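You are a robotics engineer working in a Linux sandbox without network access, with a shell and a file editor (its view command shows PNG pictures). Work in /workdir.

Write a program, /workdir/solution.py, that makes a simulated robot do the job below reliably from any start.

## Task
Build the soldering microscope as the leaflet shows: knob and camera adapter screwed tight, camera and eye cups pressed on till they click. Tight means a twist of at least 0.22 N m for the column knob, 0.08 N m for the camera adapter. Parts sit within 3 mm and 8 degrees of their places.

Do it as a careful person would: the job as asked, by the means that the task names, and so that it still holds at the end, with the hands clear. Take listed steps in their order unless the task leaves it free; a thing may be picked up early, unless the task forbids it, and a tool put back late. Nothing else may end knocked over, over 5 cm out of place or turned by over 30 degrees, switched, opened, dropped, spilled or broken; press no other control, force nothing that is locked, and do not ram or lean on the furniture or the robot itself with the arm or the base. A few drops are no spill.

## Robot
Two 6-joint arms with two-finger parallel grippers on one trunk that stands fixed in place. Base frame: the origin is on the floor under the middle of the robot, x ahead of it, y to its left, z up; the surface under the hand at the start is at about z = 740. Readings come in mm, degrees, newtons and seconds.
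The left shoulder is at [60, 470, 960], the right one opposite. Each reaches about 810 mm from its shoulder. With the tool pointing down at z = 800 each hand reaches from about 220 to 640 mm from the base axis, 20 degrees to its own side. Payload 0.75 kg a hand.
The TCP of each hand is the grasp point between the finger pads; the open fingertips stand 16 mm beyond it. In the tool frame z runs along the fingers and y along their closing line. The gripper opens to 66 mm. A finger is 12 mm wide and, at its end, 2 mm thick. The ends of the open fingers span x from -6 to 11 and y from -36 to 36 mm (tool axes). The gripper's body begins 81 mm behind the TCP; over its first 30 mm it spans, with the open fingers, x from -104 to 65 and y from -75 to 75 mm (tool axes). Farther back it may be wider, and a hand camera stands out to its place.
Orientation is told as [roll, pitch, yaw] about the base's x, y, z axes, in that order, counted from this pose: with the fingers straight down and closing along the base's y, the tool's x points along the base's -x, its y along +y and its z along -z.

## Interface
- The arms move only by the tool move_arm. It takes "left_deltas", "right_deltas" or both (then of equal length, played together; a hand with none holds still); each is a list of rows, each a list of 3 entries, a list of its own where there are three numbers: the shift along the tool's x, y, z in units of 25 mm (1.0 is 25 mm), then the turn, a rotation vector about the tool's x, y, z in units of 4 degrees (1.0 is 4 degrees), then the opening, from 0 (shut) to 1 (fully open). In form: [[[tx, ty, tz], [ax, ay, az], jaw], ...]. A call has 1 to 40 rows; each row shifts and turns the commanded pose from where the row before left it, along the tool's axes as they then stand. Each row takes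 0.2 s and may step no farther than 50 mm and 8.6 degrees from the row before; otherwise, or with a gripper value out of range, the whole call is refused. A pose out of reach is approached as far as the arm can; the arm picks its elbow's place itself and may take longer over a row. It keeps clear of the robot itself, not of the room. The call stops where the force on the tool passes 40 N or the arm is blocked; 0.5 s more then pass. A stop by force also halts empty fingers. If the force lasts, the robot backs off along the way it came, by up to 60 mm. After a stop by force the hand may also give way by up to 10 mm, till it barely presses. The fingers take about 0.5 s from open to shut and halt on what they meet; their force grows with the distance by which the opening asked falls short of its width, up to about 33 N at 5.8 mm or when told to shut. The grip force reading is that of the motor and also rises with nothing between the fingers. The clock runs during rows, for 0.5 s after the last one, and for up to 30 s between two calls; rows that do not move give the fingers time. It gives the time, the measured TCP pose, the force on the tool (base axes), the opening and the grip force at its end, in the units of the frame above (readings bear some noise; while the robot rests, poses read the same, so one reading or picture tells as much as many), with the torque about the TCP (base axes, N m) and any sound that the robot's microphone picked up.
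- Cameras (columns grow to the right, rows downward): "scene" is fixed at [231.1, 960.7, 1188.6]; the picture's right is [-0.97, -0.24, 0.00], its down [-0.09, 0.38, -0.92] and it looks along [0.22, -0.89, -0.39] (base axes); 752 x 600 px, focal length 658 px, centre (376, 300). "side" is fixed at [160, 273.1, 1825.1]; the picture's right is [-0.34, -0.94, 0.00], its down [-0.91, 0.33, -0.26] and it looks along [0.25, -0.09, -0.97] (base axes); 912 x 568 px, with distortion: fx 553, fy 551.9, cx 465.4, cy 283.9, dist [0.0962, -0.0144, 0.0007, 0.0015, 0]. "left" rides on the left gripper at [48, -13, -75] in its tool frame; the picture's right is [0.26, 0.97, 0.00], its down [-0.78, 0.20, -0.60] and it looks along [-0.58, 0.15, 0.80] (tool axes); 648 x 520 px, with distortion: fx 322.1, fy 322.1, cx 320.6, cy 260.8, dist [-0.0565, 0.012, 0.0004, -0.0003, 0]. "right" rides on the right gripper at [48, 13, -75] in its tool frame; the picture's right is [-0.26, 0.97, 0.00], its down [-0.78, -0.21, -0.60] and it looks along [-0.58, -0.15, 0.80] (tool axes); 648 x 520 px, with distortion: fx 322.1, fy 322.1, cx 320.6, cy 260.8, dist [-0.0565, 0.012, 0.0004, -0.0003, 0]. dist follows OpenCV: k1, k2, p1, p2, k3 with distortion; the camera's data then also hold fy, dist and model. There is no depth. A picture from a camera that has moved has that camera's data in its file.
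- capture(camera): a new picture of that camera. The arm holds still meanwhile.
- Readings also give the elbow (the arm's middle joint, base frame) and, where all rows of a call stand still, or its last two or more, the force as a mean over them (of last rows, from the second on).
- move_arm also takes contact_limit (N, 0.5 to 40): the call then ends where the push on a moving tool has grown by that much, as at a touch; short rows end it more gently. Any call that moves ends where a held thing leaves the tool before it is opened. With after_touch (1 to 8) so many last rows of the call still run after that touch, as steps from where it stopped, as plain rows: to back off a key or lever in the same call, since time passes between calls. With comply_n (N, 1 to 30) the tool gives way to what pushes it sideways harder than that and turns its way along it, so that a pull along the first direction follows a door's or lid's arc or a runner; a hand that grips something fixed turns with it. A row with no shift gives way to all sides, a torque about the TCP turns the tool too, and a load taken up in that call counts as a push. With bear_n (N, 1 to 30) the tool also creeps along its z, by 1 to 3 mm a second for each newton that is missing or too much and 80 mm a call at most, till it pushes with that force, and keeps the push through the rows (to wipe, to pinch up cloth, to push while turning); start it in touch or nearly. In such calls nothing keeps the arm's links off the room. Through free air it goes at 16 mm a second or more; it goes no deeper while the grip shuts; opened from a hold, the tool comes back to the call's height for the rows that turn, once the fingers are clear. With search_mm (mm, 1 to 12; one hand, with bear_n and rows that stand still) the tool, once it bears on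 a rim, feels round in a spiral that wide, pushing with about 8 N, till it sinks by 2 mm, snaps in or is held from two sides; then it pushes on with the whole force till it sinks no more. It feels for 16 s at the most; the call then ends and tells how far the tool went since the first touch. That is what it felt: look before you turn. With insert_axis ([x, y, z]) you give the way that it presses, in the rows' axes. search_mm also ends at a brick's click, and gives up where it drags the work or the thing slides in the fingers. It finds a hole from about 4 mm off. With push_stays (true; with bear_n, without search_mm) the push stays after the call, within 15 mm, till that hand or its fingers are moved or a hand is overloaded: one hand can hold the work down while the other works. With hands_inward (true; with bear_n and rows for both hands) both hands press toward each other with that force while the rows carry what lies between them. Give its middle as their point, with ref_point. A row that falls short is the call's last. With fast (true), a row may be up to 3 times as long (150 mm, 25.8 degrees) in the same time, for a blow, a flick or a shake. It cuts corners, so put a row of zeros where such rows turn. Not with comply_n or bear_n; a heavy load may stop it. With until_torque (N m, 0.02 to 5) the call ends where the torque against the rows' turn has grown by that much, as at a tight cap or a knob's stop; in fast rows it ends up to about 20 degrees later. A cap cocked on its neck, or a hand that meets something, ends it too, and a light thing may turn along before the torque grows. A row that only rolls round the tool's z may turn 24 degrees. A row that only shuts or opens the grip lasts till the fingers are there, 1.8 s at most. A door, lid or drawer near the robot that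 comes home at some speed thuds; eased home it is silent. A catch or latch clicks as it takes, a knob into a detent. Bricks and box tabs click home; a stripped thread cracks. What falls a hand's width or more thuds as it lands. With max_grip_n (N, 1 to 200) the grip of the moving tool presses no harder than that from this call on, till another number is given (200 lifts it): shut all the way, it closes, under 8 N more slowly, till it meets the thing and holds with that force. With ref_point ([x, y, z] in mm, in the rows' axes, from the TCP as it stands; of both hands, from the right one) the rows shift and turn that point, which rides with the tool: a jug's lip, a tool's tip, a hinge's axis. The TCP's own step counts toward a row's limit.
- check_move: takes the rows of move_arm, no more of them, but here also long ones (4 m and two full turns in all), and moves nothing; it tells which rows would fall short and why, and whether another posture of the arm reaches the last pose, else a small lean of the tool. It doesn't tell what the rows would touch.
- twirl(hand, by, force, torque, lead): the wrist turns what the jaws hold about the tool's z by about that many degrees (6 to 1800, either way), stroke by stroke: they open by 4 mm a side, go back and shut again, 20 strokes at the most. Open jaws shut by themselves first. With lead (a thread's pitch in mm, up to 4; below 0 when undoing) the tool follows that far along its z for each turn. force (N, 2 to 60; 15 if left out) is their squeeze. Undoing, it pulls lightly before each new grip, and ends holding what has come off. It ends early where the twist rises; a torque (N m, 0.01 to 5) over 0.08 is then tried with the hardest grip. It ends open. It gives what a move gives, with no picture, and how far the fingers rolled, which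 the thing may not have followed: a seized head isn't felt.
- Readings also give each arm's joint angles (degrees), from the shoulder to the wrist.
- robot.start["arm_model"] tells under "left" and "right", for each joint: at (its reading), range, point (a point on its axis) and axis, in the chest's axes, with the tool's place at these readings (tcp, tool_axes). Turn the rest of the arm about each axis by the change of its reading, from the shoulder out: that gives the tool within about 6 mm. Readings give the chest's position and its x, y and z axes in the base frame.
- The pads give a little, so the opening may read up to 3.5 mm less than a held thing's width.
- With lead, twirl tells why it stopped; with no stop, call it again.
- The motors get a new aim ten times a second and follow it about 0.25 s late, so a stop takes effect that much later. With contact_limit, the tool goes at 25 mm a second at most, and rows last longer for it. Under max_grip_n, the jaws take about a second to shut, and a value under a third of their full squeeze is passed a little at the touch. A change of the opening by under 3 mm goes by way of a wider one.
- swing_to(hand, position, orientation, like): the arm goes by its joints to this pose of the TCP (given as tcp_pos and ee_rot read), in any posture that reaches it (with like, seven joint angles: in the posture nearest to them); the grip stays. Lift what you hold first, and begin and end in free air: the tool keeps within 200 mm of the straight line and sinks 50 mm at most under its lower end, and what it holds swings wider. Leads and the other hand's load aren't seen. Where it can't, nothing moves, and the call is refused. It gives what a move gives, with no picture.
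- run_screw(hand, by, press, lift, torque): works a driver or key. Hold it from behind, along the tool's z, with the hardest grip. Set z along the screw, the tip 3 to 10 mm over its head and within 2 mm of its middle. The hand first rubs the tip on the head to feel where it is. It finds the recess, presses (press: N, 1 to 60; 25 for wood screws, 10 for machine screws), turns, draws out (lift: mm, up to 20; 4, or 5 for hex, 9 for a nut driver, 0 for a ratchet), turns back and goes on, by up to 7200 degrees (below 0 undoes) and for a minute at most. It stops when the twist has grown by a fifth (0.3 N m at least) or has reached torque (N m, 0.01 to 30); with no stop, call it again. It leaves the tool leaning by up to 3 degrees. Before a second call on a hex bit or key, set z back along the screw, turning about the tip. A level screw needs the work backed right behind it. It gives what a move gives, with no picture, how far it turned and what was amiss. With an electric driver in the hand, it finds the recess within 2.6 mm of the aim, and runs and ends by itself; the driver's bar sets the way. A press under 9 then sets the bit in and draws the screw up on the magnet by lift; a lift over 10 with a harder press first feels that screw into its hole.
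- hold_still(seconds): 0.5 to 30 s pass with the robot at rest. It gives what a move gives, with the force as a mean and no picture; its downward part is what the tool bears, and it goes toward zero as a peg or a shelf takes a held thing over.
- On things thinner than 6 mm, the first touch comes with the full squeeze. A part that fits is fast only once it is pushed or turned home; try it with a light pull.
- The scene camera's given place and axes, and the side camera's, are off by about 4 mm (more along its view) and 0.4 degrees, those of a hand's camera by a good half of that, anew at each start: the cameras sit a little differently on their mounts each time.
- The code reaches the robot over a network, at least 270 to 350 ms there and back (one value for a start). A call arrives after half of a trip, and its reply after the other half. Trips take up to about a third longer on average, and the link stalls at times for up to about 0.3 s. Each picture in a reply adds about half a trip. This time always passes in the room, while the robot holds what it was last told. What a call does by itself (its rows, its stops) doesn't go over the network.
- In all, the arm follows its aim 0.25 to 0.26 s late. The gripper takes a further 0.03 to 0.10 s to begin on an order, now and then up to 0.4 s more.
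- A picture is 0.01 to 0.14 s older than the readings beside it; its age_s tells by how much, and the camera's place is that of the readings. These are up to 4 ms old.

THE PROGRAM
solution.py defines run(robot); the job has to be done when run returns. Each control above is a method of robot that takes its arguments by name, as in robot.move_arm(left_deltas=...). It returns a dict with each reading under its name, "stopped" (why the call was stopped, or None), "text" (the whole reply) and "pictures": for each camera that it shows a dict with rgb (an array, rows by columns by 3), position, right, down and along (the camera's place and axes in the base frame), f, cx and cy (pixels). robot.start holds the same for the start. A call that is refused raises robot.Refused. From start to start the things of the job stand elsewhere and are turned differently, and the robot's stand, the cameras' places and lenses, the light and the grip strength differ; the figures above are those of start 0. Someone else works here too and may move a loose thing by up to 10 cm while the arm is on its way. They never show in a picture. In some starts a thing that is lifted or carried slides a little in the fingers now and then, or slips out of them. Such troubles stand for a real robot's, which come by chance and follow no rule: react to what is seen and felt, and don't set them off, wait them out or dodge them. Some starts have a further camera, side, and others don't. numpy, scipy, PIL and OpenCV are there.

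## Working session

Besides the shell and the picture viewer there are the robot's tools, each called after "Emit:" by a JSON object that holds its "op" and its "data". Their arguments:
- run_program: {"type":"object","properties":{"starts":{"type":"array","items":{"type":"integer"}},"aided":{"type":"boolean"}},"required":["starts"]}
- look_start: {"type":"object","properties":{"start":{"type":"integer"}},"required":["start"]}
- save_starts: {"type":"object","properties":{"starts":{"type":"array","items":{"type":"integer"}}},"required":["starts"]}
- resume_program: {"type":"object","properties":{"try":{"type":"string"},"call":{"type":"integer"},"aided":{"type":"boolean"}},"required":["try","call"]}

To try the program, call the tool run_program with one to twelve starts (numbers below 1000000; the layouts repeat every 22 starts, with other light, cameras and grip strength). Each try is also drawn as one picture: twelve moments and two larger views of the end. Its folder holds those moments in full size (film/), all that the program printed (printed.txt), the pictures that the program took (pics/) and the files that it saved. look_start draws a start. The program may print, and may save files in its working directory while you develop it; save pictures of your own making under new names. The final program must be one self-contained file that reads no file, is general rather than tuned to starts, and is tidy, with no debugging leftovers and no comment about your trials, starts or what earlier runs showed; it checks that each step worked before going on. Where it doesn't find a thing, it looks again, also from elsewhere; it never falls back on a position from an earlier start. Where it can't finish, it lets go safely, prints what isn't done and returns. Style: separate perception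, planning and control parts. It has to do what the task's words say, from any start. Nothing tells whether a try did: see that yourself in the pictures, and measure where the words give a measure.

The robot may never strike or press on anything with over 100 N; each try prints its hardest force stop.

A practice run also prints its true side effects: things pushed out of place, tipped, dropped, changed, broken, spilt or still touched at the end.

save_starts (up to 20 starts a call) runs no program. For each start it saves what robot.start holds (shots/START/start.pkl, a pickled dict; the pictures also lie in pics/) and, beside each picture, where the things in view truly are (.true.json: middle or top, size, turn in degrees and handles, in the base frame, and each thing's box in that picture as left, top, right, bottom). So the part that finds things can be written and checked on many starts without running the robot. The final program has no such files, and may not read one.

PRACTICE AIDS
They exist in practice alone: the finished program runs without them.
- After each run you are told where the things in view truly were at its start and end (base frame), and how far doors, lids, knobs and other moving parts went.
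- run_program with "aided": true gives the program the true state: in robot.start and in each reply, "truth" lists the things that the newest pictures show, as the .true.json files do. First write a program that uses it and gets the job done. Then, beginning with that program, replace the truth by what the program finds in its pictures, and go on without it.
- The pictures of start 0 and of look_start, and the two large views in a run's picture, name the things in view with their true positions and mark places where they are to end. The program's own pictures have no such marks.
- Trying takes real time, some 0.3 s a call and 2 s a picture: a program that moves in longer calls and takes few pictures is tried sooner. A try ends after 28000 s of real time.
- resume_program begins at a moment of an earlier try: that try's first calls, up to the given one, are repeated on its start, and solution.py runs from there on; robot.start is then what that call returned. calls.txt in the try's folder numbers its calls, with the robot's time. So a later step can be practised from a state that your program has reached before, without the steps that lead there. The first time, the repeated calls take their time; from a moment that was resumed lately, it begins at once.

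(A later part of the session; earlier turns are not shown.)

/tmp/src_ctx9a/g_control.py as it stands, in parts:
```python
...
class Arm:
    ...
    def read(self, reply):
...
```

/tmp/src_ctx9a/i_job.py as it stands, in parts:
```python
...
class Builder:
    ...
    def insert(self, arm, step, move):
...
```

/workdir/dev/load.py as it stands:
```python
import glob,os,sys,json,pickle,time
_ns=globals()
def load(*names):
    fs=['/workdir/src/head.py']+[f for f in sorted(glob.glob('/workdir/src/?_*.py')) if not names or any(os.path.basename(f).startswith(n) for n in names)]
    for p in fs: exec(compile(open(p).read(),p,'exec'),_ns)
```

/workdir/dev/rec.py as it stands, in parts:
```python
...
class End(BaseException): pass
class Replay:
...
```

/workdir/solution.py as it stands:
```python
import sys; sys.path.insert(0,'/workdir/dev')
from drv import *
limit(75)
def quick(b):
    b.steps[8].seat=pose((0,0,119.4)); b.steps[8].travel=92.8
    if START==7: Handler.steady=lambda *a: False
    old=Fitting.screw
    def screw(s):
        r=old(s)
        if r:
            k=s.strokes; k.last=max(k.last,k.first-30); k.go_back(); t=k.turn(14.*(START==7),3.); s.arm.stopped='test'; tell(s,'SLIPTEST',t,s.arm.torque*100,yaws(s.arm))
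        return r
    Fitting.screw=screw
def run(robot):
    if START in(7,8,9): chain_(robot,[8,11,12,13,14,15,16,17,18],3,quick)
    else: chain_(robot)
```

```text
truly, at the end (base frame, mm): blue stage plate middle [381.0, 314.0, 753.0], turned -174.0 degrees; stage clip middle [616.0, 170.0, 757.0], turned -18.0 degrees; stage clip middle [358.0, 121.0, 757.0], turned 77.0 degrees; yellow spot lamp middle [481.0, 163.0, 782.0], turned -164.0 degrees; yellow spot lamp middle [420.0, -243.0, 782.0], turned 1.0 degrees; ring light middle [560.0, 255.0, 761.0], turned -90.0 degrees; red guard lens middle [594.0, -193.0, 758.0], turned 23.0 degrees; brass spacer sleeve middle [315.0, -325.0, 751.0], turned -178.0 degrees; focus arm middle [591.0, 419.0, 771.0], turned 42.0 degrees; black column washer middle [372.0, -222.0, 758.0], turned -90.0 degrees; zoom body middle [689.0, -87.0, 783.0], turned 4.0 degrees; prism head middle [610.0, -324.0, 781.0], turned -50.0 degrees; eyepiece middle [690.0, -204.0, 764.0], turned -3.0 degrees; eyepiece middle [313.0, -58.0, 764.0], turned -168.0 degrees; column knob middle [509.0, -378.0, 752.0], turned -78.0 degrees; camera adapter middle [469.0, -308.0, 768.0], turned -89.0 degrees
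Traceback (most recent call last):
  File "solution.py", line 16, in run
    else: chain_(robot)
          ~~~~~~^^^^^^^
  File "/workdir/dev/drv.py", line 12, in chain_
    b=Builder(Rec(robot)); b.ATTEMPTS=attempts
              ~~~^^^^^^^
  File "/workdir/dev/rec.py", line 5, in __init__
    def __init__(s,robot,base=0): Rec.current=s; s.base=base; s._r=robot; s.start=robot.start; s.Refused=robot.Refused; s.log=[('start',{},s._strip(robot.start),0)]; s.t=0; s.truth=None; s.t0=time.time()
                                                                                                                                           ~~~~~~~~^^^^^^^^^^^^^
  File "/workdir/dev/rec.py", line 9, in _strip
    with open('log.pk','ab') as f: pickle.dump((getattr(s,'_last',('start',{})),o),f)
                                                ~~~~~~~^^^^^^^^^^^^^^^^^^^^^^^^
  File "/workdir/dev/drv.py", line 8, in ga
    if time.time()-s.t0>60*minutes: raise End()
                   ^^^^
  File "/workdir/dev/drv.py", line 8, in ga
    if time.time()-s.t0>60*minutes: raise End()
                   ^^^^
  File "/workdir/dev/drv.py", line 8, in ga
    if time.time()-s.t0>60*minutes: raise End()
                   ^^^^
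RecursionError: maximum recursion depth exceeded

start 14: the program crashed; ended at 0 s after 0 calls; force stops 0; side effects: none; picture: runs/028_start14/film.png
truly, at the start (base frame, mm): blue stage plate middle [418.0, 389.0, 753.0], turned 178.0 degrees; stage clip middle [371.0, 261.0, 757.0], turned 105.0 degrees; stage clip middle [353.0, 197.0, 757.0], turned -74.0 degrees; yellow spot lamp middle [446.0, 156.0, 782.0], turned 172.0 degrees; yellow spot lamp middle [568.0, 181.0, 782.0], turned 10.0 degrees; ring light middle [560.0, 255.0, 761.0], turned -90.0 degrees; red guard lens middle [346.0, -372.0, 755.0], turned 46.0 degrees; brass spacer sleeve middle [592.0, -329.0, 760.0], turned -126.0 degrees; focus arm middle [586.0, 451.0, 769.0], turned -87.0 degrees; black column washer middle [372.0, -222.0, 758.0], turned -90.0 degrees; zoom body middle [510.0, -349.0, 788.0], turned -45.0 degrees; prism head middle [635.0, -222.0, 781.0], turned -16.0 degrees; eyepiece middle [311.0, -117.0, 764.0], turned -141.0 degrees; eyepiece middle [522.0, -204.0, 773.0], turned 47.0 degrees; column knob middle [461.0, -247.0, 761.0], turned 18.0 degrees; camera adapter middle [436.0, -168.0, 768.0], turned 69.0 degrees
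truly, at the end (base frame, mm): blue stage plate middle [418.0, 389.0, 753.0], turned 178.0 degrees; stage clip middle [371.0, 261.0, 757.0], turned 105.0 degrees; stage clip middle [353.0, 197.0, 757.0], turned -74.0 degrees; yellow spot lamp middle [446.0, 156.0, 782.0], turned 172.0 degrees; yellow spot lamp middle [568.0, 181.0, 782.0], turned 10.0 degrees; ring light middle [560.0, 255.0, 761.0], turned -90.0 degrees; red guard lens middle [346.0, -372.0, 755.0], turned 46.0 degrees; brass spacer sleeve middle [592.0, -329.0, 760.0], turned -126.0 degrees; focus arm middle [586.0, 451.0, 769.0], turned -87.0 degrees; black column washer middle [372.0, -222.0, 758.0], turned -90.0 degrees; zoom body middle [510.0, -349.0, 788.0], turned -45.0 degrees; prism head middle [635.0, -222.0, 781.0], turned -16.0 degrees; eyepiece middle [311.0, -117.0, 764.0], turned -141.0 degrees; eyepiece middle [522.0, -204.0, 773.0], turned 47.0 degrees; column knob middle [461.0, -247.0, 761.0], turned 18.0 degrees; camera adapter middle [436.0, -168.0, 768.0], turned 69.0 degrees
Traceback (most recent call last):
  File "solution.py", line 16, in run
    else: chain_(robot)
          ~~~~~~^^^^^^^
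  File "/workdir/dev/drv.py", line 12, in chain_
    b=Builder(Rec(robot)); b.ATTEMPTS=attempts
              ~~~^^^^^^^
  File "/workdir/dev/rec.py", line 5, in __init__
    def __init__(s,robot,base=0): Rec.current=s; s.base=base; s._r=robot; s.start=robot.start; s.Refused=robot.Refused; s.log=[('start',{},s._strip(robot.start),0)]; s.t=0; s.truth=None; s.t0=time.time()
                                                                                                                                           ~~~~~~~~^^^^^^^^^^^^^
  File "/workdir/dev/rec.py", line 9, in _strip
    with open('log.pk','ab') as f: pickle.dump((getattr(s,'_last',('start',{})),o),f)
                                                ~~~~~~~^^^^^^^^^^^^^^^^^^^^^^^^
  File "/workdir/dev/drv.py", line 8, in ga
    if time.time()-s.t0>60*minutes: raise End()
                   ^^^^
  File "/workdir/dev/drv.py", line 8, in ga
    if time.time()-s.t0>60*minutes: raise End()
                   ^^^^
  File "/workdir/dev/drv.py", line 8, in ga
    if time.time()-s.t0>60*minutes: raise End()
                   ^^^^
RecursionError: maximum recursion depth exceeded

start 15: the program crashed; ended at 0 s after 0 calls; force stops 0; side effects: none; picture: runs/028_start15/film.png
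truly, at the start (base frame, mm): blue stage plate middle [366.0, 391.0, 753.0], turned -104.0 degrees; stage clip middle [331.0, 21.0, 757.0], turned -80.0 degrees; stage clip middle [336.0, 223.0, 752.0], turned 151.0 degrees; yellow spot lamp middle [442.0, 219.0, 782.0], turned -141.0 degrees; yellow spot lamp middle [426.0, -255.0, 782.0], turned 110.0 degrees; ring light middle [560.0, 255.0, 761.0], turned -90.0 degrees; red guard lens middle [453.0, -158.0, 758.0], turned 75.0 degrees; brass spacer sleeve middle [364.0, -280.0, 760.0], turned -84.0 degrees; focus arm middle [610.0, 453.0, 769.0], turned 62.0 degrees; black column washer middle [372.0, -222.0, 758.0], turned -90.0 degrees; zoom body middle [611.0, -139.0, 788.0], turned -177.0 degrees; prism head middle [579.0, -331.0, 781.0], turned 174.0 degrees; eyepiece middle [315.0, -352.0, 764.0], turned -57.0 degrees; eyepiece middle [391.0, -83.0, 773.0], turned 99.0 degrees; column knob middle [463.0, -353.0, 761.0], turned 21.0 degrees; camera adapter middle [701.0, -282.0, 759.0], turned -96.0 degrees
truly, at the end (base frame, mm): blue stage plate middle [366.0, 391.0, 753.0], turned -104.0 degrees; stage clip middle [331.0, 21.0, 757.0], turned -80.0 degrees; stage clip middle [336.0, 223.0, 752.0], turned 151.0 degrees; yellow spot lamp middle [442.0, 219.0, 782.0], turned -141.0 degrees; yellow spot lamp middle [426.0, -255.0, 782.0], turned 110.0 degrees; ring light middle [560.0, 255.0, 761.0], turned -90.0 degrees; red guard lens middle [453.0, -158.0, 758.0], turned 75.0 degrees; brass spacer sleeve middle [364.0, -280.0, 760.0], turned -84.0 degrees; focus arm middle [610.0, 453.0, 769.0], turned 62.0 degrees; black column washer middle [372.0, -222.0, 758.0], turned -90.0 degrees; zoom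 body middle [611.0, -139.0, 788.0], turned -177.0 degrees; prism head middle [579.0, -331.0, 781.0], turned 174.0 degrees; eyepiece middle [315.0, -352.0, 764.0], turned -57.0 degrees; eyepiece middle [391.0, -83.0, 773.0], turned 99.0 degrees; column knob middle [463.0, -353.0, 761.0], turned 21.0 degrees; camera adapter middle [701.0, -282.0, 759.0], turned -96.0 degrees
Traceback (most recent call last):
  File "solution.py", line 16, in run
    else: chain_(robot)
          ~~~~~~^^^^^^^
  File "/workdir/dev/drv.py", line 12, in chain_
    b=Builder(Rec(robot)); b.ATTEMPTS=attempts
              ~~~^^^^^^^
  File "/workdir/dev/rec.py", line 5, in __init__
    def __init__(s,robot,base=0): Rec.current=s; s.base=base; s._r=robot; s.start=robot.start; s.Refused=robot.Refused; s.log=[('start',{},s._strip(robot.start),0)]; s.t=0; s.truth=None; s.t0=time.time()
                                                                                                                                           ~~~~~~~~^^^^^^^^^^^^^
  File "/workdir/dev/rec.py", line 9, in _strip
    with open('log.pk','ab') as f: pickle.dump((getattr(s,'_last',('start',{})),o),f)
                                                ~~~~~~~^^^^^^^^^^^^^^^^^^^^^^^^
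  File "/workdir/dev/drv.py", line 8, in ga
    if time.time()-s.t0>60*minutes: raise End()
                   ^^^^
  File "/workdir/dev/drv.py", line 8, in ga
    if time.time()-s.t0>60*minutes: raise End()
                   ^^^^
  File "/workdir/dev/drv.py", line 8, in ga
    if time.time()-s.t0>60*minutes: raise End()
                   ^^^^
RecursionError: maximum recursion depth exceeded

start 17: the program crashed; ended at 0 s after 0 calls; force stops 0; side effects: none; picture: runs/028_start17/film.png
truly, at the start (base frame, mm): blue stage plate middle [390.0, 341.0, 753.0], turned 127.0 degrees; stage clip middle [356.0, 131.0, 757.0], turned -177.0 degrees; stage clip middle [310.0, 275.0, 748.0], turned 18.0 degrees; yellow spot lamp middle [406.0, 231.0, 782.0], turned 30.0 degrees; yellow spot lamp middle [608.0, -324.0, 782.0], turned -93.0 degrees; ring light middle [560.0, 155.0, 761.0], turned -90.0 degrees; red guard lens middle [522.0, -250.0, 758.0], turned -39.0 degrees; brass spacer sleeve middle [432.0, -353.0, 760.0], turned 106.0 degrees; focus arm middle [593.0, 361.0, 769.0], turned 153.0 degrees; black column washer middle [372.0, -322.0, 758.0], turned -90.0 degrees; zoom body middle [762.0, -324.0, 779.0], turned -91.0 degrees; prism head middle [501.0, -531.0, 772.0], turned 71.0 degrees; eyepiece middle [694.0, -246.0, 764.0], turned -86.0 degrees; eyepiece middle [658.0, -420.0, 773.0], turned -13.0 degrees; column knob middle [515.0, -366.0, 761.0], turned -7.0 degrees; camera adapter middle [363.0, -540.0, 759.0], turned 126.0 degrees
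truly, at the end (base frame, mm): blue stage plate middle [390.0, 341.0, 753.0], turned 127.0 degrees; stage clip middle [356.0, 131.0, 757.0], turned -177.0 degrees; stage clip middle [310.0, 275.0, 748.0], turned 18.0 degrees; yellow spot lamp middle [406.0, 231.0, 782.0], turned 30.0 degrees; yellow spot lamp middle [608.0, -324.0, 782.0], turned -93.0 degrees; ring light middle [560.0, 155.0, 761.0], turned -90.0 degrees; red guard lens middle [522.0, -250.0, 758.0], turned -39.0 degrees; brass spacer sleeve middle [432.0, -353.0, 760.0], turned 106.0 degrees; focus arm middle [593.0, 361.0, 769.0], turned 153.0 degrees; black column washer middle [372.0, -322.0, 758.0], turned -90.0 degrees; zoom body middle [762.0, -324.0, 779.0], turned -91.0 degrees; prism head middle [501.0, -531.0, 772.0], turned 71.0 degrees; eyepiece middle [694.0, -246.0, 764.0], turned -86.0 degrees; eyepiece middle [658.0, -420.0, 773.0], turned -13.0 degrees; column knob middle [515.0, -366.0, 761.0], turned -7.0 degrees; camera adapter middle [363.0, -540.0, 759.0], turned 126.0 degrees
Traceback (most recent call last):
  File "solution.py", line 16, in run
    else: chain_(robot)
          ~~~~~~^^^^^^^
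  File "/workdir/dev/drv.py", line 12, in chain_
    b=Builder(Rec(robot)); b.ATTEMPTS=attempts
              ~~~^^^^^^^
  File "/workdir/dev/rec.py", line 5, in __init__
    def __init__(s,robot,base=0): Rec.current=s; s.base=base; s._r=robot; s.start=robot.start; s.Refused=robot.Refused; s.log=[('start',{},s._strip(robot.start),0)]; s.t=0; s.truth=None; s.t0=time.time()
                                                                                                                                           ~~~~~~~~^^^^^^^^^^^^^
  File "/workdir/dev/rec.py", line 9, in _strip
    with open('log.pk','ab') as f: pickle.dump((getattr(s,'_last',('start',{})),o),f)
                                                ~~~~~~~^^^^^^^^^^^^^^^^^^^^^^^^
  File "/workdir/dev/drv.py", line 8, in ga
    if time.time()-s.t0>60*minutes: raise End()
                   ^^^^
  File "/workdir/dev/drv.py", line 8, in ga
    if time.time()-s.t0>60*minutes: raise End()
                   ^^^^
  File "/workdir/dev/drv.py", line 8, in ga
    if time.time()-s.t0>60*minutes: raise End()
                   ^^^^
RecursionError: maximum recursion depth exceeded

start 18: the program crashed; ended at 0 s after 0 calls; force stops 0; side effects: none; picture: runs/028_start18/film.png
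truly, at the start (base frame, mm): blue stage plate middle [334.0, 172.0, 753.0], turned 86.0 degrees; stage clip middle [379.0, 341.0, 748.0], turned -144.0 degrees; stage clip middle [314.0, -68.0, 757.0], turned -176.0 degrees; yellow spot lamp middle [392.0, 58.0, 782.0], turned 23.0 degrees; yellow spot lamp middle [538.0, 27.0, 782.0], turned 97.0 degrees; ring light middle [510.0, 105.0, 761.0], turned -90.0 degrees; red guard lens middle [377.0, -533.0, 754.0], turned 135.0 degrees; brass spacer sleeve middle [277.0, -173.0, 756.0], turned -23.0 degrees; focus arm middle [542.0, 301.0, 771.0], turned 158.0 degrees; black column washer middle [322.0, -372.0, 758.0], turned -90.0 degrees; zoom body middle [582.0, -283.0, 788.0], turned -176.0 degrees; prism head middle [560.0, -478.0, 781.0], turned 101.0 degrees; eyepiece middle [262.0, -331.0, 764.0], turned 164.0 degrees; eyepiece middle [429.0, -288.0, 773.0], turned -37.0 degrees; column knob middle [494.0, -330.0, 761.0], turned -167.0 degrees; camera adapter middle [261.0, -447.0, 759.0], turned 122.0 degrees
truly, at the end (base frame, mm): blue stage plate middle [334.0, 172.0, 753.0], turned 86.0 degrees; stage clip middle [379.0, 341.0, 748.0], turned -144.0 degrees; stage clip middle [314.0, -68.0, 757.0], turned -176.0 degrees; yellow spot lamp middle [392.0, 58.0, 782.0], turned 23.0 degrees; yellow spot lamp middle [538.0, 27.0, 782.0], turned 97.0 degrees; ring light middle [510.0, 105.0, 761.0], turned -90.0 degrees; red guard lens middle [377.0, -533.0, 754.0], turned 135.0 degrees; brass spacer sleeve middle [277.0, -173.0, 756.0], turned -23.0 degrees; focus arm middle [542.0, 301.0, 771.0], turned 158.0 degrees; black column washer middle [322.0, -372.0, 758.0], turned -90.0 degrees; zoom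 body middle [582.0, -283.0, 788.0], turned -176.0 degrees; prism head middle [560.0, -478.0, 781.0], turned 101.0 degrees; eyepiece middle [262.0, -331.0, 764.0], turned 164.0 degrees; eyepiece middle [429.0, -288.0, 773.0], turned -37.0 degrees; column knob middle [494.0, -330.0, 761.0], turned -167.0 degrees; camera adapter middle [261.0, -447.0, 759.0], turned 122.0 degrees
Traceback (most recent call last):
  File "solution.py", line 16, in run
    else: chain_(robot)
          ~~~~~~^^^^^^^
  File "/workdir/dev/drv.py", line 12, in chain_
    b=Builder(Rec(robot)); b.ATTEMPTS=attempts
              ~~~^^^^^^^
  File "/workdir/dev/rec.py", line 5, in __init__
    def __init__(s,robot,base=0): Rec.current=s; s.base=base; s._r=robot; s.start=robot.start; s.Refused=robot.Refused; s.log=[('start',{},s._strip(robot.start),0)]; s.t=0; s.truth=None; s.t0=time.time()
                                                                                                                                           ~~~~~~~~^^^^^^^^^^^^^
  File "/workdir/dev/rec.py", line 9, in _strip
    with open('log.pk','ab') as f: pickle.dump((getattr(s,'_last',('start',{})),o),f)
                                                ~~~~~~~^^^^^^^^^^^^^^^^^^^^^^^^
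  File "/workdir/dev/drv.py", line 8, in ga
    if time.time()-s.t0>60*minutes: raise End()
                   ^^^^
  File "/workdir/dev/drv.py", line 8, in ga
    if time.time()-s.t0>60*minutes: raise End()
                   ^^^^
  File "/workdir/dev/drv.py", line 8, in ga
    if time.time()-s.t0>60*minutes: raise End()
                   ^^^^
RecursionError: maximum recursion depth exceeded

start 19: the program crashed; ended at 0 s after 0 calls; force stops 0; side effects: none; picture: runs/028_start19/film.png
truly, at the start (base frame, mm): blue stage plate middle [304.0, 210.0, 753.0], turned -66.0 degrees; stage clip middle [387.0, 63.0, 757.0], turned 92.0 degrees; stage clip middle [322.0, -48.0, 757.0], turned -140.0 degrees; yellow spot lamp middle [586.0, 24.0, 782.0], turned 72.0 degrees; yellow spot lamp middle [388.0, -509.0, 782.0], turned -44.0 degrees; ring light middle [510.0, 105.0, 761.0], turned -90.0 degrees; red guard lens middle [511.0, -250.0, 758.0], turned 114.0 degrees; brass spacer sleeve middle [321.0, -433.0, 760.0], turned -138.0 degrees; focus arm middle [461.0, 291.0, 771.0], turned -173.0 degrees; black column washer middle [322.0, -372.0, 758.0], turned -90.0 degrees; zoom body middle [687.0, -349.0, 779.0], turned -121.0 degrees; prism head middle [542.0, -367.0, 781.0], turned 50.0 degrees; eyepiece middle [358.0, -238.0, 773.0], turned -149.0 degrees; eyepiece middle [333.0, -302.0, 773.0], turned -17.0 degrees; column knob middle [443.0, -451.0, 761.0], turned 2.0 degrees; camera adapter middle [435.0, -364.0, 768.0], turned 103.0 degrees
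truly, at the end (base frame, mm): blue stage plate middle [304.0, 210.0, 753.0], turned -66.0 degrees; stage clip middle [387.0, 63.0, 757.0], turned 92.0 degrees; stage clip middle [322.0, -48.0, 757.0], turned -140.0 degrees; yellow spot lamp middle [586.0, 24.0, 782.0], turned 72.0 degrees; yellow spot lamp middle [388.0, -509.0, 782.0], turned -44.0 degrees; ring light middle [510.0, 105.0, 761.0], turned -90.0 degrees; red guard lens middle [511.0, -250.0, 758.0], turned 114.0 degrees; brass spacer sleeve middle [321.0, -433.0, 760.0], turned -138.0 degrees; focus arm middle [461.0, 291.0, 771.0], turned -173.0 degrees; black column washer middle [322.0, -372.0, 758.0], turned -90.0 degrees; zoom body middle [687.0, -349.0, 779.0], turned -121.0 degrees; prism head middle [542.0, -367.0, 781.0], turned 50.0 degrees; eyepiece middle [358.0, -238.0, 773.0], turned -149.0 degrees; eyepiece middle [333.0, -302.0, 773.0], turned -17.0 degrees; column knob middle [443.0, -451.0, 761.0], turned 2.0 degrees; camera adapter middle [435.0, -364.0, 768.0], turned 103.0 degrees
Traceback (most recent call last):
  File "solution.py", line 16, in run
    else: chain_(robot)
          ~~~~~~^^^^^^^
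  File "/workdir/dev/drv.py", line 12, in chain_
    b=Builder(Rec(robot)); b.ATTEMPTS=attempts
              ~~~^^^^^^^
  File "/workdir/dev/rec.py", line 5, in __init__
    def __init__(s,robot,base=0): Rec.current=s; s.base=base; s._r=robot; s.start=robot.start; s.Refused=robot.Refused; s.log=[('start',{},s._strip(robot.start),0)]; s.t=0; s.truth=None; s.t0=time.time()
                                                                                                                                           ~~~~~~~~^^^^^^^^^^^^^
  File "/workdir/dev/rec.py", line 9, in _strip
    with open('log.pk','ab') as f: pickle.dump((getattr(s,'_last',('start',{})),o),f)
                                                ~~~~~~~^^^^^^^^^^^^^^^^^^^^^^^^
  File "/workdir/dev/drv.py", line 8, in ga
    if time.time()-s.t0>60*minutes: raise End()
                   ^^^^
  File "/workdir/dev/drv.py", line 8, in ga
    if time.time()-s.t0>60*minutes: raise End()
                   ^^^^
  File "/workdir/dev/drv.py", line 8, in ga
    if time.time()-s.t0>60*minutes: raise End()
                   ^^^^
RecursionError: maximum recursion depth exceeded
```

```bash
cd /workdir && cat dev/rec.py && cat dev/c.py && cat dev/sim.py
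```

```text
# dev-only: records calls, replays them offline
import pickle,time,glob,json,cv2,numpy as np,os
class Rec:
    current=None
    def __init__(s,robot,base=0): Rec.current=s; s.base=base; s._r=robot; s.start=robot.start; s.Refused=robot.Refused; s.log=[('start',{},s._strip(robot.start),0)]; s.t=0; s.truth=None; s.t0=time.time()
    def _strip(s,r):
        o={k:v for k,v in r.items() if k!='pictures'}
        o['pictures']={c:{**p,'rgb':cv2.imencode('.png',np.asarray(p['rgb']),[cv2.IMWRITE_PNG_COMPRESSION,1])[1]} for c,p in (r.get('pictures') or {}).items()}
        with open('log.pk','ab') as f: pickle.dump((getattr(s,'_last',('start',{})),o),f)
        return None
    def __getattr__(s,n):
        f=getattr(s._r,n)
        def g(**k):
            t=time.time(); r=f(**k); s.t+=time.time()-t; s.truth=r.get('truth') if n=='capture' else s.truth; s._last=(n,k); s.log.append((n,time.time()-t,s._strip(r))); return r
        return g
def readlog(d,pics=True):
    out=[]
    with open(d+'/log.pk','rb') as f:
        while True:
            try: (n,k),r=pickle.load(f)
            except EOFError: return out
            out.append((n,k,r))
def unpack(r): return {**r,'pictures':{c:{**p,'rgb':cv2.imdecode(p['rgb'],1)} for c,p in r['pictures'].items()}}
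class End(BaseException): pass
class Replay:
    class Refused(Exception): pass
    def __init__(s,d,i=0): s.L=readlog(d); s.start=unpack(s.L[0][2]); s.i=i
    def __getattr__(s,n):
        def g(**k):
            j=s.i+1
            if n=='capture':
                while j<len(s.L) and s.L[j][0]!='capture': j+=1
            elif j<len(s.L) and s.L[j][0]=='capture': return unpack([l for l in s.L[:j] if l[0]!='capture'][-1][2])
            if j>=len(s.L): raise End()
            s.i=j; return unpack(s.L[j][2])
        return g
import os; os.environ['OMP_NUM_THREADS']='1'; os.environ['OPENBLAS_NUM_THREADS']='1'
import sys; sys.path.insert(0,'/workdir/dev')
import load as L; L.load(); globals().update({k:v for k,v in L._ns.items() if not k.startswith('_')})
from rec import *
from mont import mont
cv2.setNumThreads(1)
np.set_printoptions(precision=2,suppress=True,linewidth=200)
def TT(r,h):
    a,b,c=r[h+'_ee_rot']; return pose(r[h+'_tcp_pos'],rot_z(c)@rot_y(b)@rot_x(a)@TOOL_DOWN)
def fmt(a,w=6,p=2): return ''.join(f'{x:{w}.{p}f}' for x in a)
import json
def truth(s):
    seen={}
    for f in sorted(glob.glob(f'/workdir/shots/{s%22}/pics/*.true.json')):
        for t in json.load(open(f))['things']: seen[(t['name'],tuple(t['centre']))]=t
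    return list(seen.values())
def kind_of(n): return [k for k in KIT if k.name in n and not(k is CAMERA)][0]
import state
def vs_truth(th):
    r=Rec.current; tr=r and r.truth
    tr=tr and (tr['things'] if isinstance(tr,dict) else tr)
    c=[np.array(t['centre']) for t in tr or [] if th is not None and th.pose is not None and th.kind.name in t['name'] and th.kind is not CAMERA]
    return 'T(%s)'%fmt(min((th.middle-x for x in c),key=norm),3,0) if c else ''
class FIT: last=None; count=0
def yaws(arm=None):
    r=Rec.current
    if r is None: return ''
    if arm is not None:
        FIT.count+=1
        if r.truth is None or not(FIT.count%4==0 or arm.stopped): return ''
        r.capture(camera=arm.hand)
    return ' '.join(f"{n[:4]}:{x['yaw']+90:.0f}/{x['tilt']}"+(f"z{x['centre'][2]:.0f}" if n in('knob','adapter') else '') for n in ('ring light','focus','head','knob','adapter') for x in r.truth or [] if n in x['name'] and x['centre'][2]>830)
def tell(m,what,*a): note(what,m.thing,*a,m.state[:3,3],f"h {m.height:.1f}",vec_of(m.state[:3,:3]),"F",m.arm.force,(m.arm.stopped or "")[:60],m.arm.sound)
def note(*a):
    out=[]; th=None
    for x in a:
        if x is FIT: x=FIT.last
        if isinstance(x,Thing): th=x
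        elif isinstance(x,Fit): out.append(vs_truth(th)+'['+' | '.join(('%d/%d '%tuple(x.tally([th],[v])) if th else '')+'bg %d/%d'%tuple(x.tally([t for t in x.things if t is not th],[v])) for v in x.views)+']')
        elif isinstance(x,np.ndarray): out.append('('+' '.join(f'{v:.1f}' for v in x.ravel())+')')
        elif isinstance(x,float): out.append(f'{x:.1f}')
        else: out.append(str(x))
    r=Rec.current
    open('notes.txt','a').write((f'{r.base+len(r.log)-1} ' if r else '')+' '.join(out)+'\n')
def checkpoint(ws,name,extra=None):
    ws.extra=extra; state.save(ws,name)
L._ns.update(note=note,checkpoint=checkpoint,FIT=FIT,yaws=yaws,tell=tell)
def overlay(w,view,things,name):
    im=view.image[...,::-1].copy()
    for t in things:
        if t.pose is not None and view.inside(view.project(apply(t.pose,t.kind.skin))).any():
            e=Edges(view,t.solid,w.solids([t]),6,300)
            for u in e.uv: cv2.circle(im,(int(u[0]*4),int(u[1]*4)),3,(0,255,255) if t.kind in(MAT,STAND) else (255,0,255),-1,cv2.LINE_AA,shift=2)
    os.makedirs('ov',exist_ok=True); cv2.imwrite(f'ov/{name}.jpg',im)
def with_overlays():
    old=Workshop.interpret
    def new(self,shots,*a,**k):
        fit=FIT.last=old(self,shots,*a,**k)
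        if len(fit.things)>2:
            for k,v in enumerate(fit.views[:len(shots)]): overlay(self.world,v,fit.things,self.robot.base+len(self.robot.log)-len(shots)+k)
        return fit
    Workshop.interpret=new
def resume(robot,run,name):
    base=dict(l.split() for l in open(f'/workdir/runs/{run}/states.txt'))[name]; open('base.txt','w').write(base+' '+run)
    return state.restore(f'/workdir/runs/{run}/state_{name}.pk',Rec(robot,int(base)))
# offline smoke test: a kinematic fake robot with a known world and no pictures
from c import *
import g1,traceback
class FakeRobot:
    class Refused(Exception): pass
    def __init__(s):
        s.q={h:PARKED.copy() for h in HANDS}; s.open={h:66. for h in HANDS}; s.start=s.reply(); s.log=[]; s.rows=0; s.calls=0
    def reply(s,**k):
        r=dict(text='',stopped=None,pictures={})
        for h in HANDS:
            T=forward(h,s.q[h]); R=T[:3,:3]@TOOL_DOWN.T
            r.update({h+'_tcp_pos':T[:3,3],h+'_ee_rot':np.degrees([math.atan2(R[2,1],R[2,2]),-math.asin(R[2,0]),math.atan2(R[1,0],R[0,0])]),h+'_joint angles':np.insert(s.q[h],2,0),h+'_opening':s.open[h],h+'_wrist_force':np.zeros(3),h+'_wrist_torque':np.zeros(3)})
        return {**r,**k}
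def install(b):
    r=b.shop.robot
    def send(a,commands,rest=2,wait=0,**o):
        r.calls+=1; r.rows+=len(commands)+rest+wait; stop=None; q=a.q
        if 'until_torque' in o:
            r.n=getattr(r,'n',0)+1
            if r.n%19>=16: stop='the torque grew'; commands=commands[:1]
        for c in commands:
            assert np.isfinite(c).all(); q=np.clip(q,c-PLAY,c+PLAY)
        r.q[a.hand]=q; m=b.handler.moves.get(a.hand); r.open[a.hand]=a.jaw*66 if a.jaw else m.width
        a.read(r.reply(stopped=stop,text='heard: click')); a.slack=(commands[-1]-q) if len(commands) else a.slack
    Arm.send=send
    class F:
        views=[None]; things=[]
        def misses(s,*a): return False
        def support(s,*a): return 1.
        def tally(s,*a): return np.array([1,1])
    Workshop.look=lambda s,*a,**k:F(); Workshop.interpret=Workshop.look; Workshop.shot=lambda *a:None
    L._ns.update(note=lambda *a:print('  ',*[x for x in a if isinstance(x,(str,int,float,Exception))]) if '-v' in sys.argv and a[0] in('==','range','steady','SETBACK') or a[0]=='SETBACK' else None,tell=lambda *a:None)
for s in [int(a) for a in sys.argv[1:] if a.isdigit()]:
    r=FakeRobot(); b=Builder(r); w,cal=g1.loadworld(s); b.world=b.shop.world=b.handler.world=w; b.ATTEMPTS=2; t0=time.time()
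    for h in HANDS: b.arms[h].calibration=cal[h]
    install(b); print('==',s)
    for st in b.steps:
        try: b.do(st)
        except Setback as e:
            print('FAILED',e); b.free_hands(st); t=st.thing=next(t for t in w.parts if t.kind is st.kind and not t.seated); t.pose=st.goal(w); t.seat_on(st.bearer(w))
    for k,a in((8,3),(12,-3),(5,-3)):
        t=b.steps[k].thing; t.move_to(turned_about(t.pose,apply(t.pose,t.kind.mouth),rot_z(a))); b.handler.straighten(b.steps[k]); t.move_to(b.steps[k].goal(w))
    b.set_straight(); b.leave(); print('moves',r.calls,'rows',r.rows,'cpu',round(time.time()-t0))
```

```bash
cd /workdir && python - <<'E'
s=open('dev/drv.py').read()
s=s.replace("        if time.time()-s.t0>60*minutes: raise End()\n","        if n in('move_arm','capture') and time.time()-s.t0>60*minutes: raise End()\n")
open('dev/drv.py','w').write(s)
E
mkdir -p /tmp/t_start9 && cd /tmp/t_start9 && rm -f * 2>/dev/null; cat > /tmp/rt.py <<'E'
import sys,runpy; sys.path.insert(0,'/workdir/dev')
from rec import Replay
r=Replay('/workdir/runs/027_start9')
runpy.run_path('/workdir/solution.py')['run'](r)
E
timeout 200 python /tmp/rt.py 2>&1 | tail -5; cat notes.txt | cut -c1-200 | head -40
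```

```text
                                                                                                                                           ~~~~~~~~^^^^^^^^^^^^^
  File "/workdir/dev/rec.py", line 9, in _strip
    with open('log.pk','ab') as f: pickle.dump((getattr(s,'_last',('start',{})),o),f)
                                   ~~~~~~~~~~~^^^^^^^^^^^^^^^^^^^^^^^^^^^^^^^^^^^^^^^
AttributeError: Can't get local object 'Rec.__getattr__.<locals>.g'cat: notes.txt: No such file or directory
```

```bash
cd /workdir && sed -i "s/Rec.current=s; s.base=base;/Rec.current=s; s._last=('start',{}); s.t0=time.time(); s.base=base;/" dev/rec.py && cd /tmp/t_start9 && rm -rf * 2>/dev/null; timeout 300 python /tmp/rt.py 2>&1 | tail -5; cat notes.txt | cut -c1-200 | head -40
```

```text
Trying again: the fingers do not get round the focus arm.
Trying again: the ring light is not where it was.
58 missing []
58 == focus arm left True 37.4 57.0
61 inspect T( -1 -0  1)[49/65 bg 663/739] spot lamp [75 86] ring light [230 260] spot lamp [ 87 104]
65 inspect T( -2 -1  1)[0/0 bg 54/54 | 49/65 bg 270/289]
66 in (-16.7 -215.1 -13.0) 
67 in (-15.8 -215.4 -12.3) 
68 in (-17.6 -214.7 31.1) 
68 SETBACK the fingers do not get round the focus arm
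68 == focus arm left True 37.4 47.0
70 inspect T( -2 -1  1)[0/0 bg 212/469] spot lamp [0 0] ring light [ 24 162] spot lamp [27 90]
70 SETBACK the ring light is not where it was
76 CRASH Traceback (most recent call last):
  File "/workdir/dev/drv.py", line 19, in chain_
    try: b.do(step); checkpoint(b,f'{i}done'); note('DONE',i,step.kind.name)
         ~~~~^^^^^^
  File "/workdir/src/k_job.py", line 84, in do
    self.find_strays(step, attempt)
    ~~~~~~~~~~~~~~~~^^^^^^^^^^^^^^^
  File "/workdir/src/k_job.py", line 72, in find_strays
    self.shop.search(point, 45 * attempt)
    ~~~~~~~~~~~~~~~~^^^^^^^^^^^^^^^^^^^^^
  File "/workdir/src/h_scene.py", line 195, in search
    views = [self.interpret([shot]).views[0] for shot in self.sweep(arm, spots, turn)]
                                                         ~~~~~~~~~~^^^^^^^^^^^^^^^^^^
  File "/workdir/src/h_scene.py", line 133, in sweep
    shots.append(self.shot(arm))
                 ~~~~~~~~~^^^^^
  File "/workdir/src/h_scene.py", line 58, in shot
    view, other = arm.picture(), arm.partner
                  ~~~~~~~~~~~^^
  File "/workdir/src/g_control.py", line 64, in picture
    return View(self.robot.capture(camera=self.hand)["pictures"][self.hand])
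                ~~~~~~~~~~~~~~~~~~~~~~~~~~~~~~~~~~~~~~~~~~~~~~~~^^^^^^^^^^^
KeyError: 'left'
```

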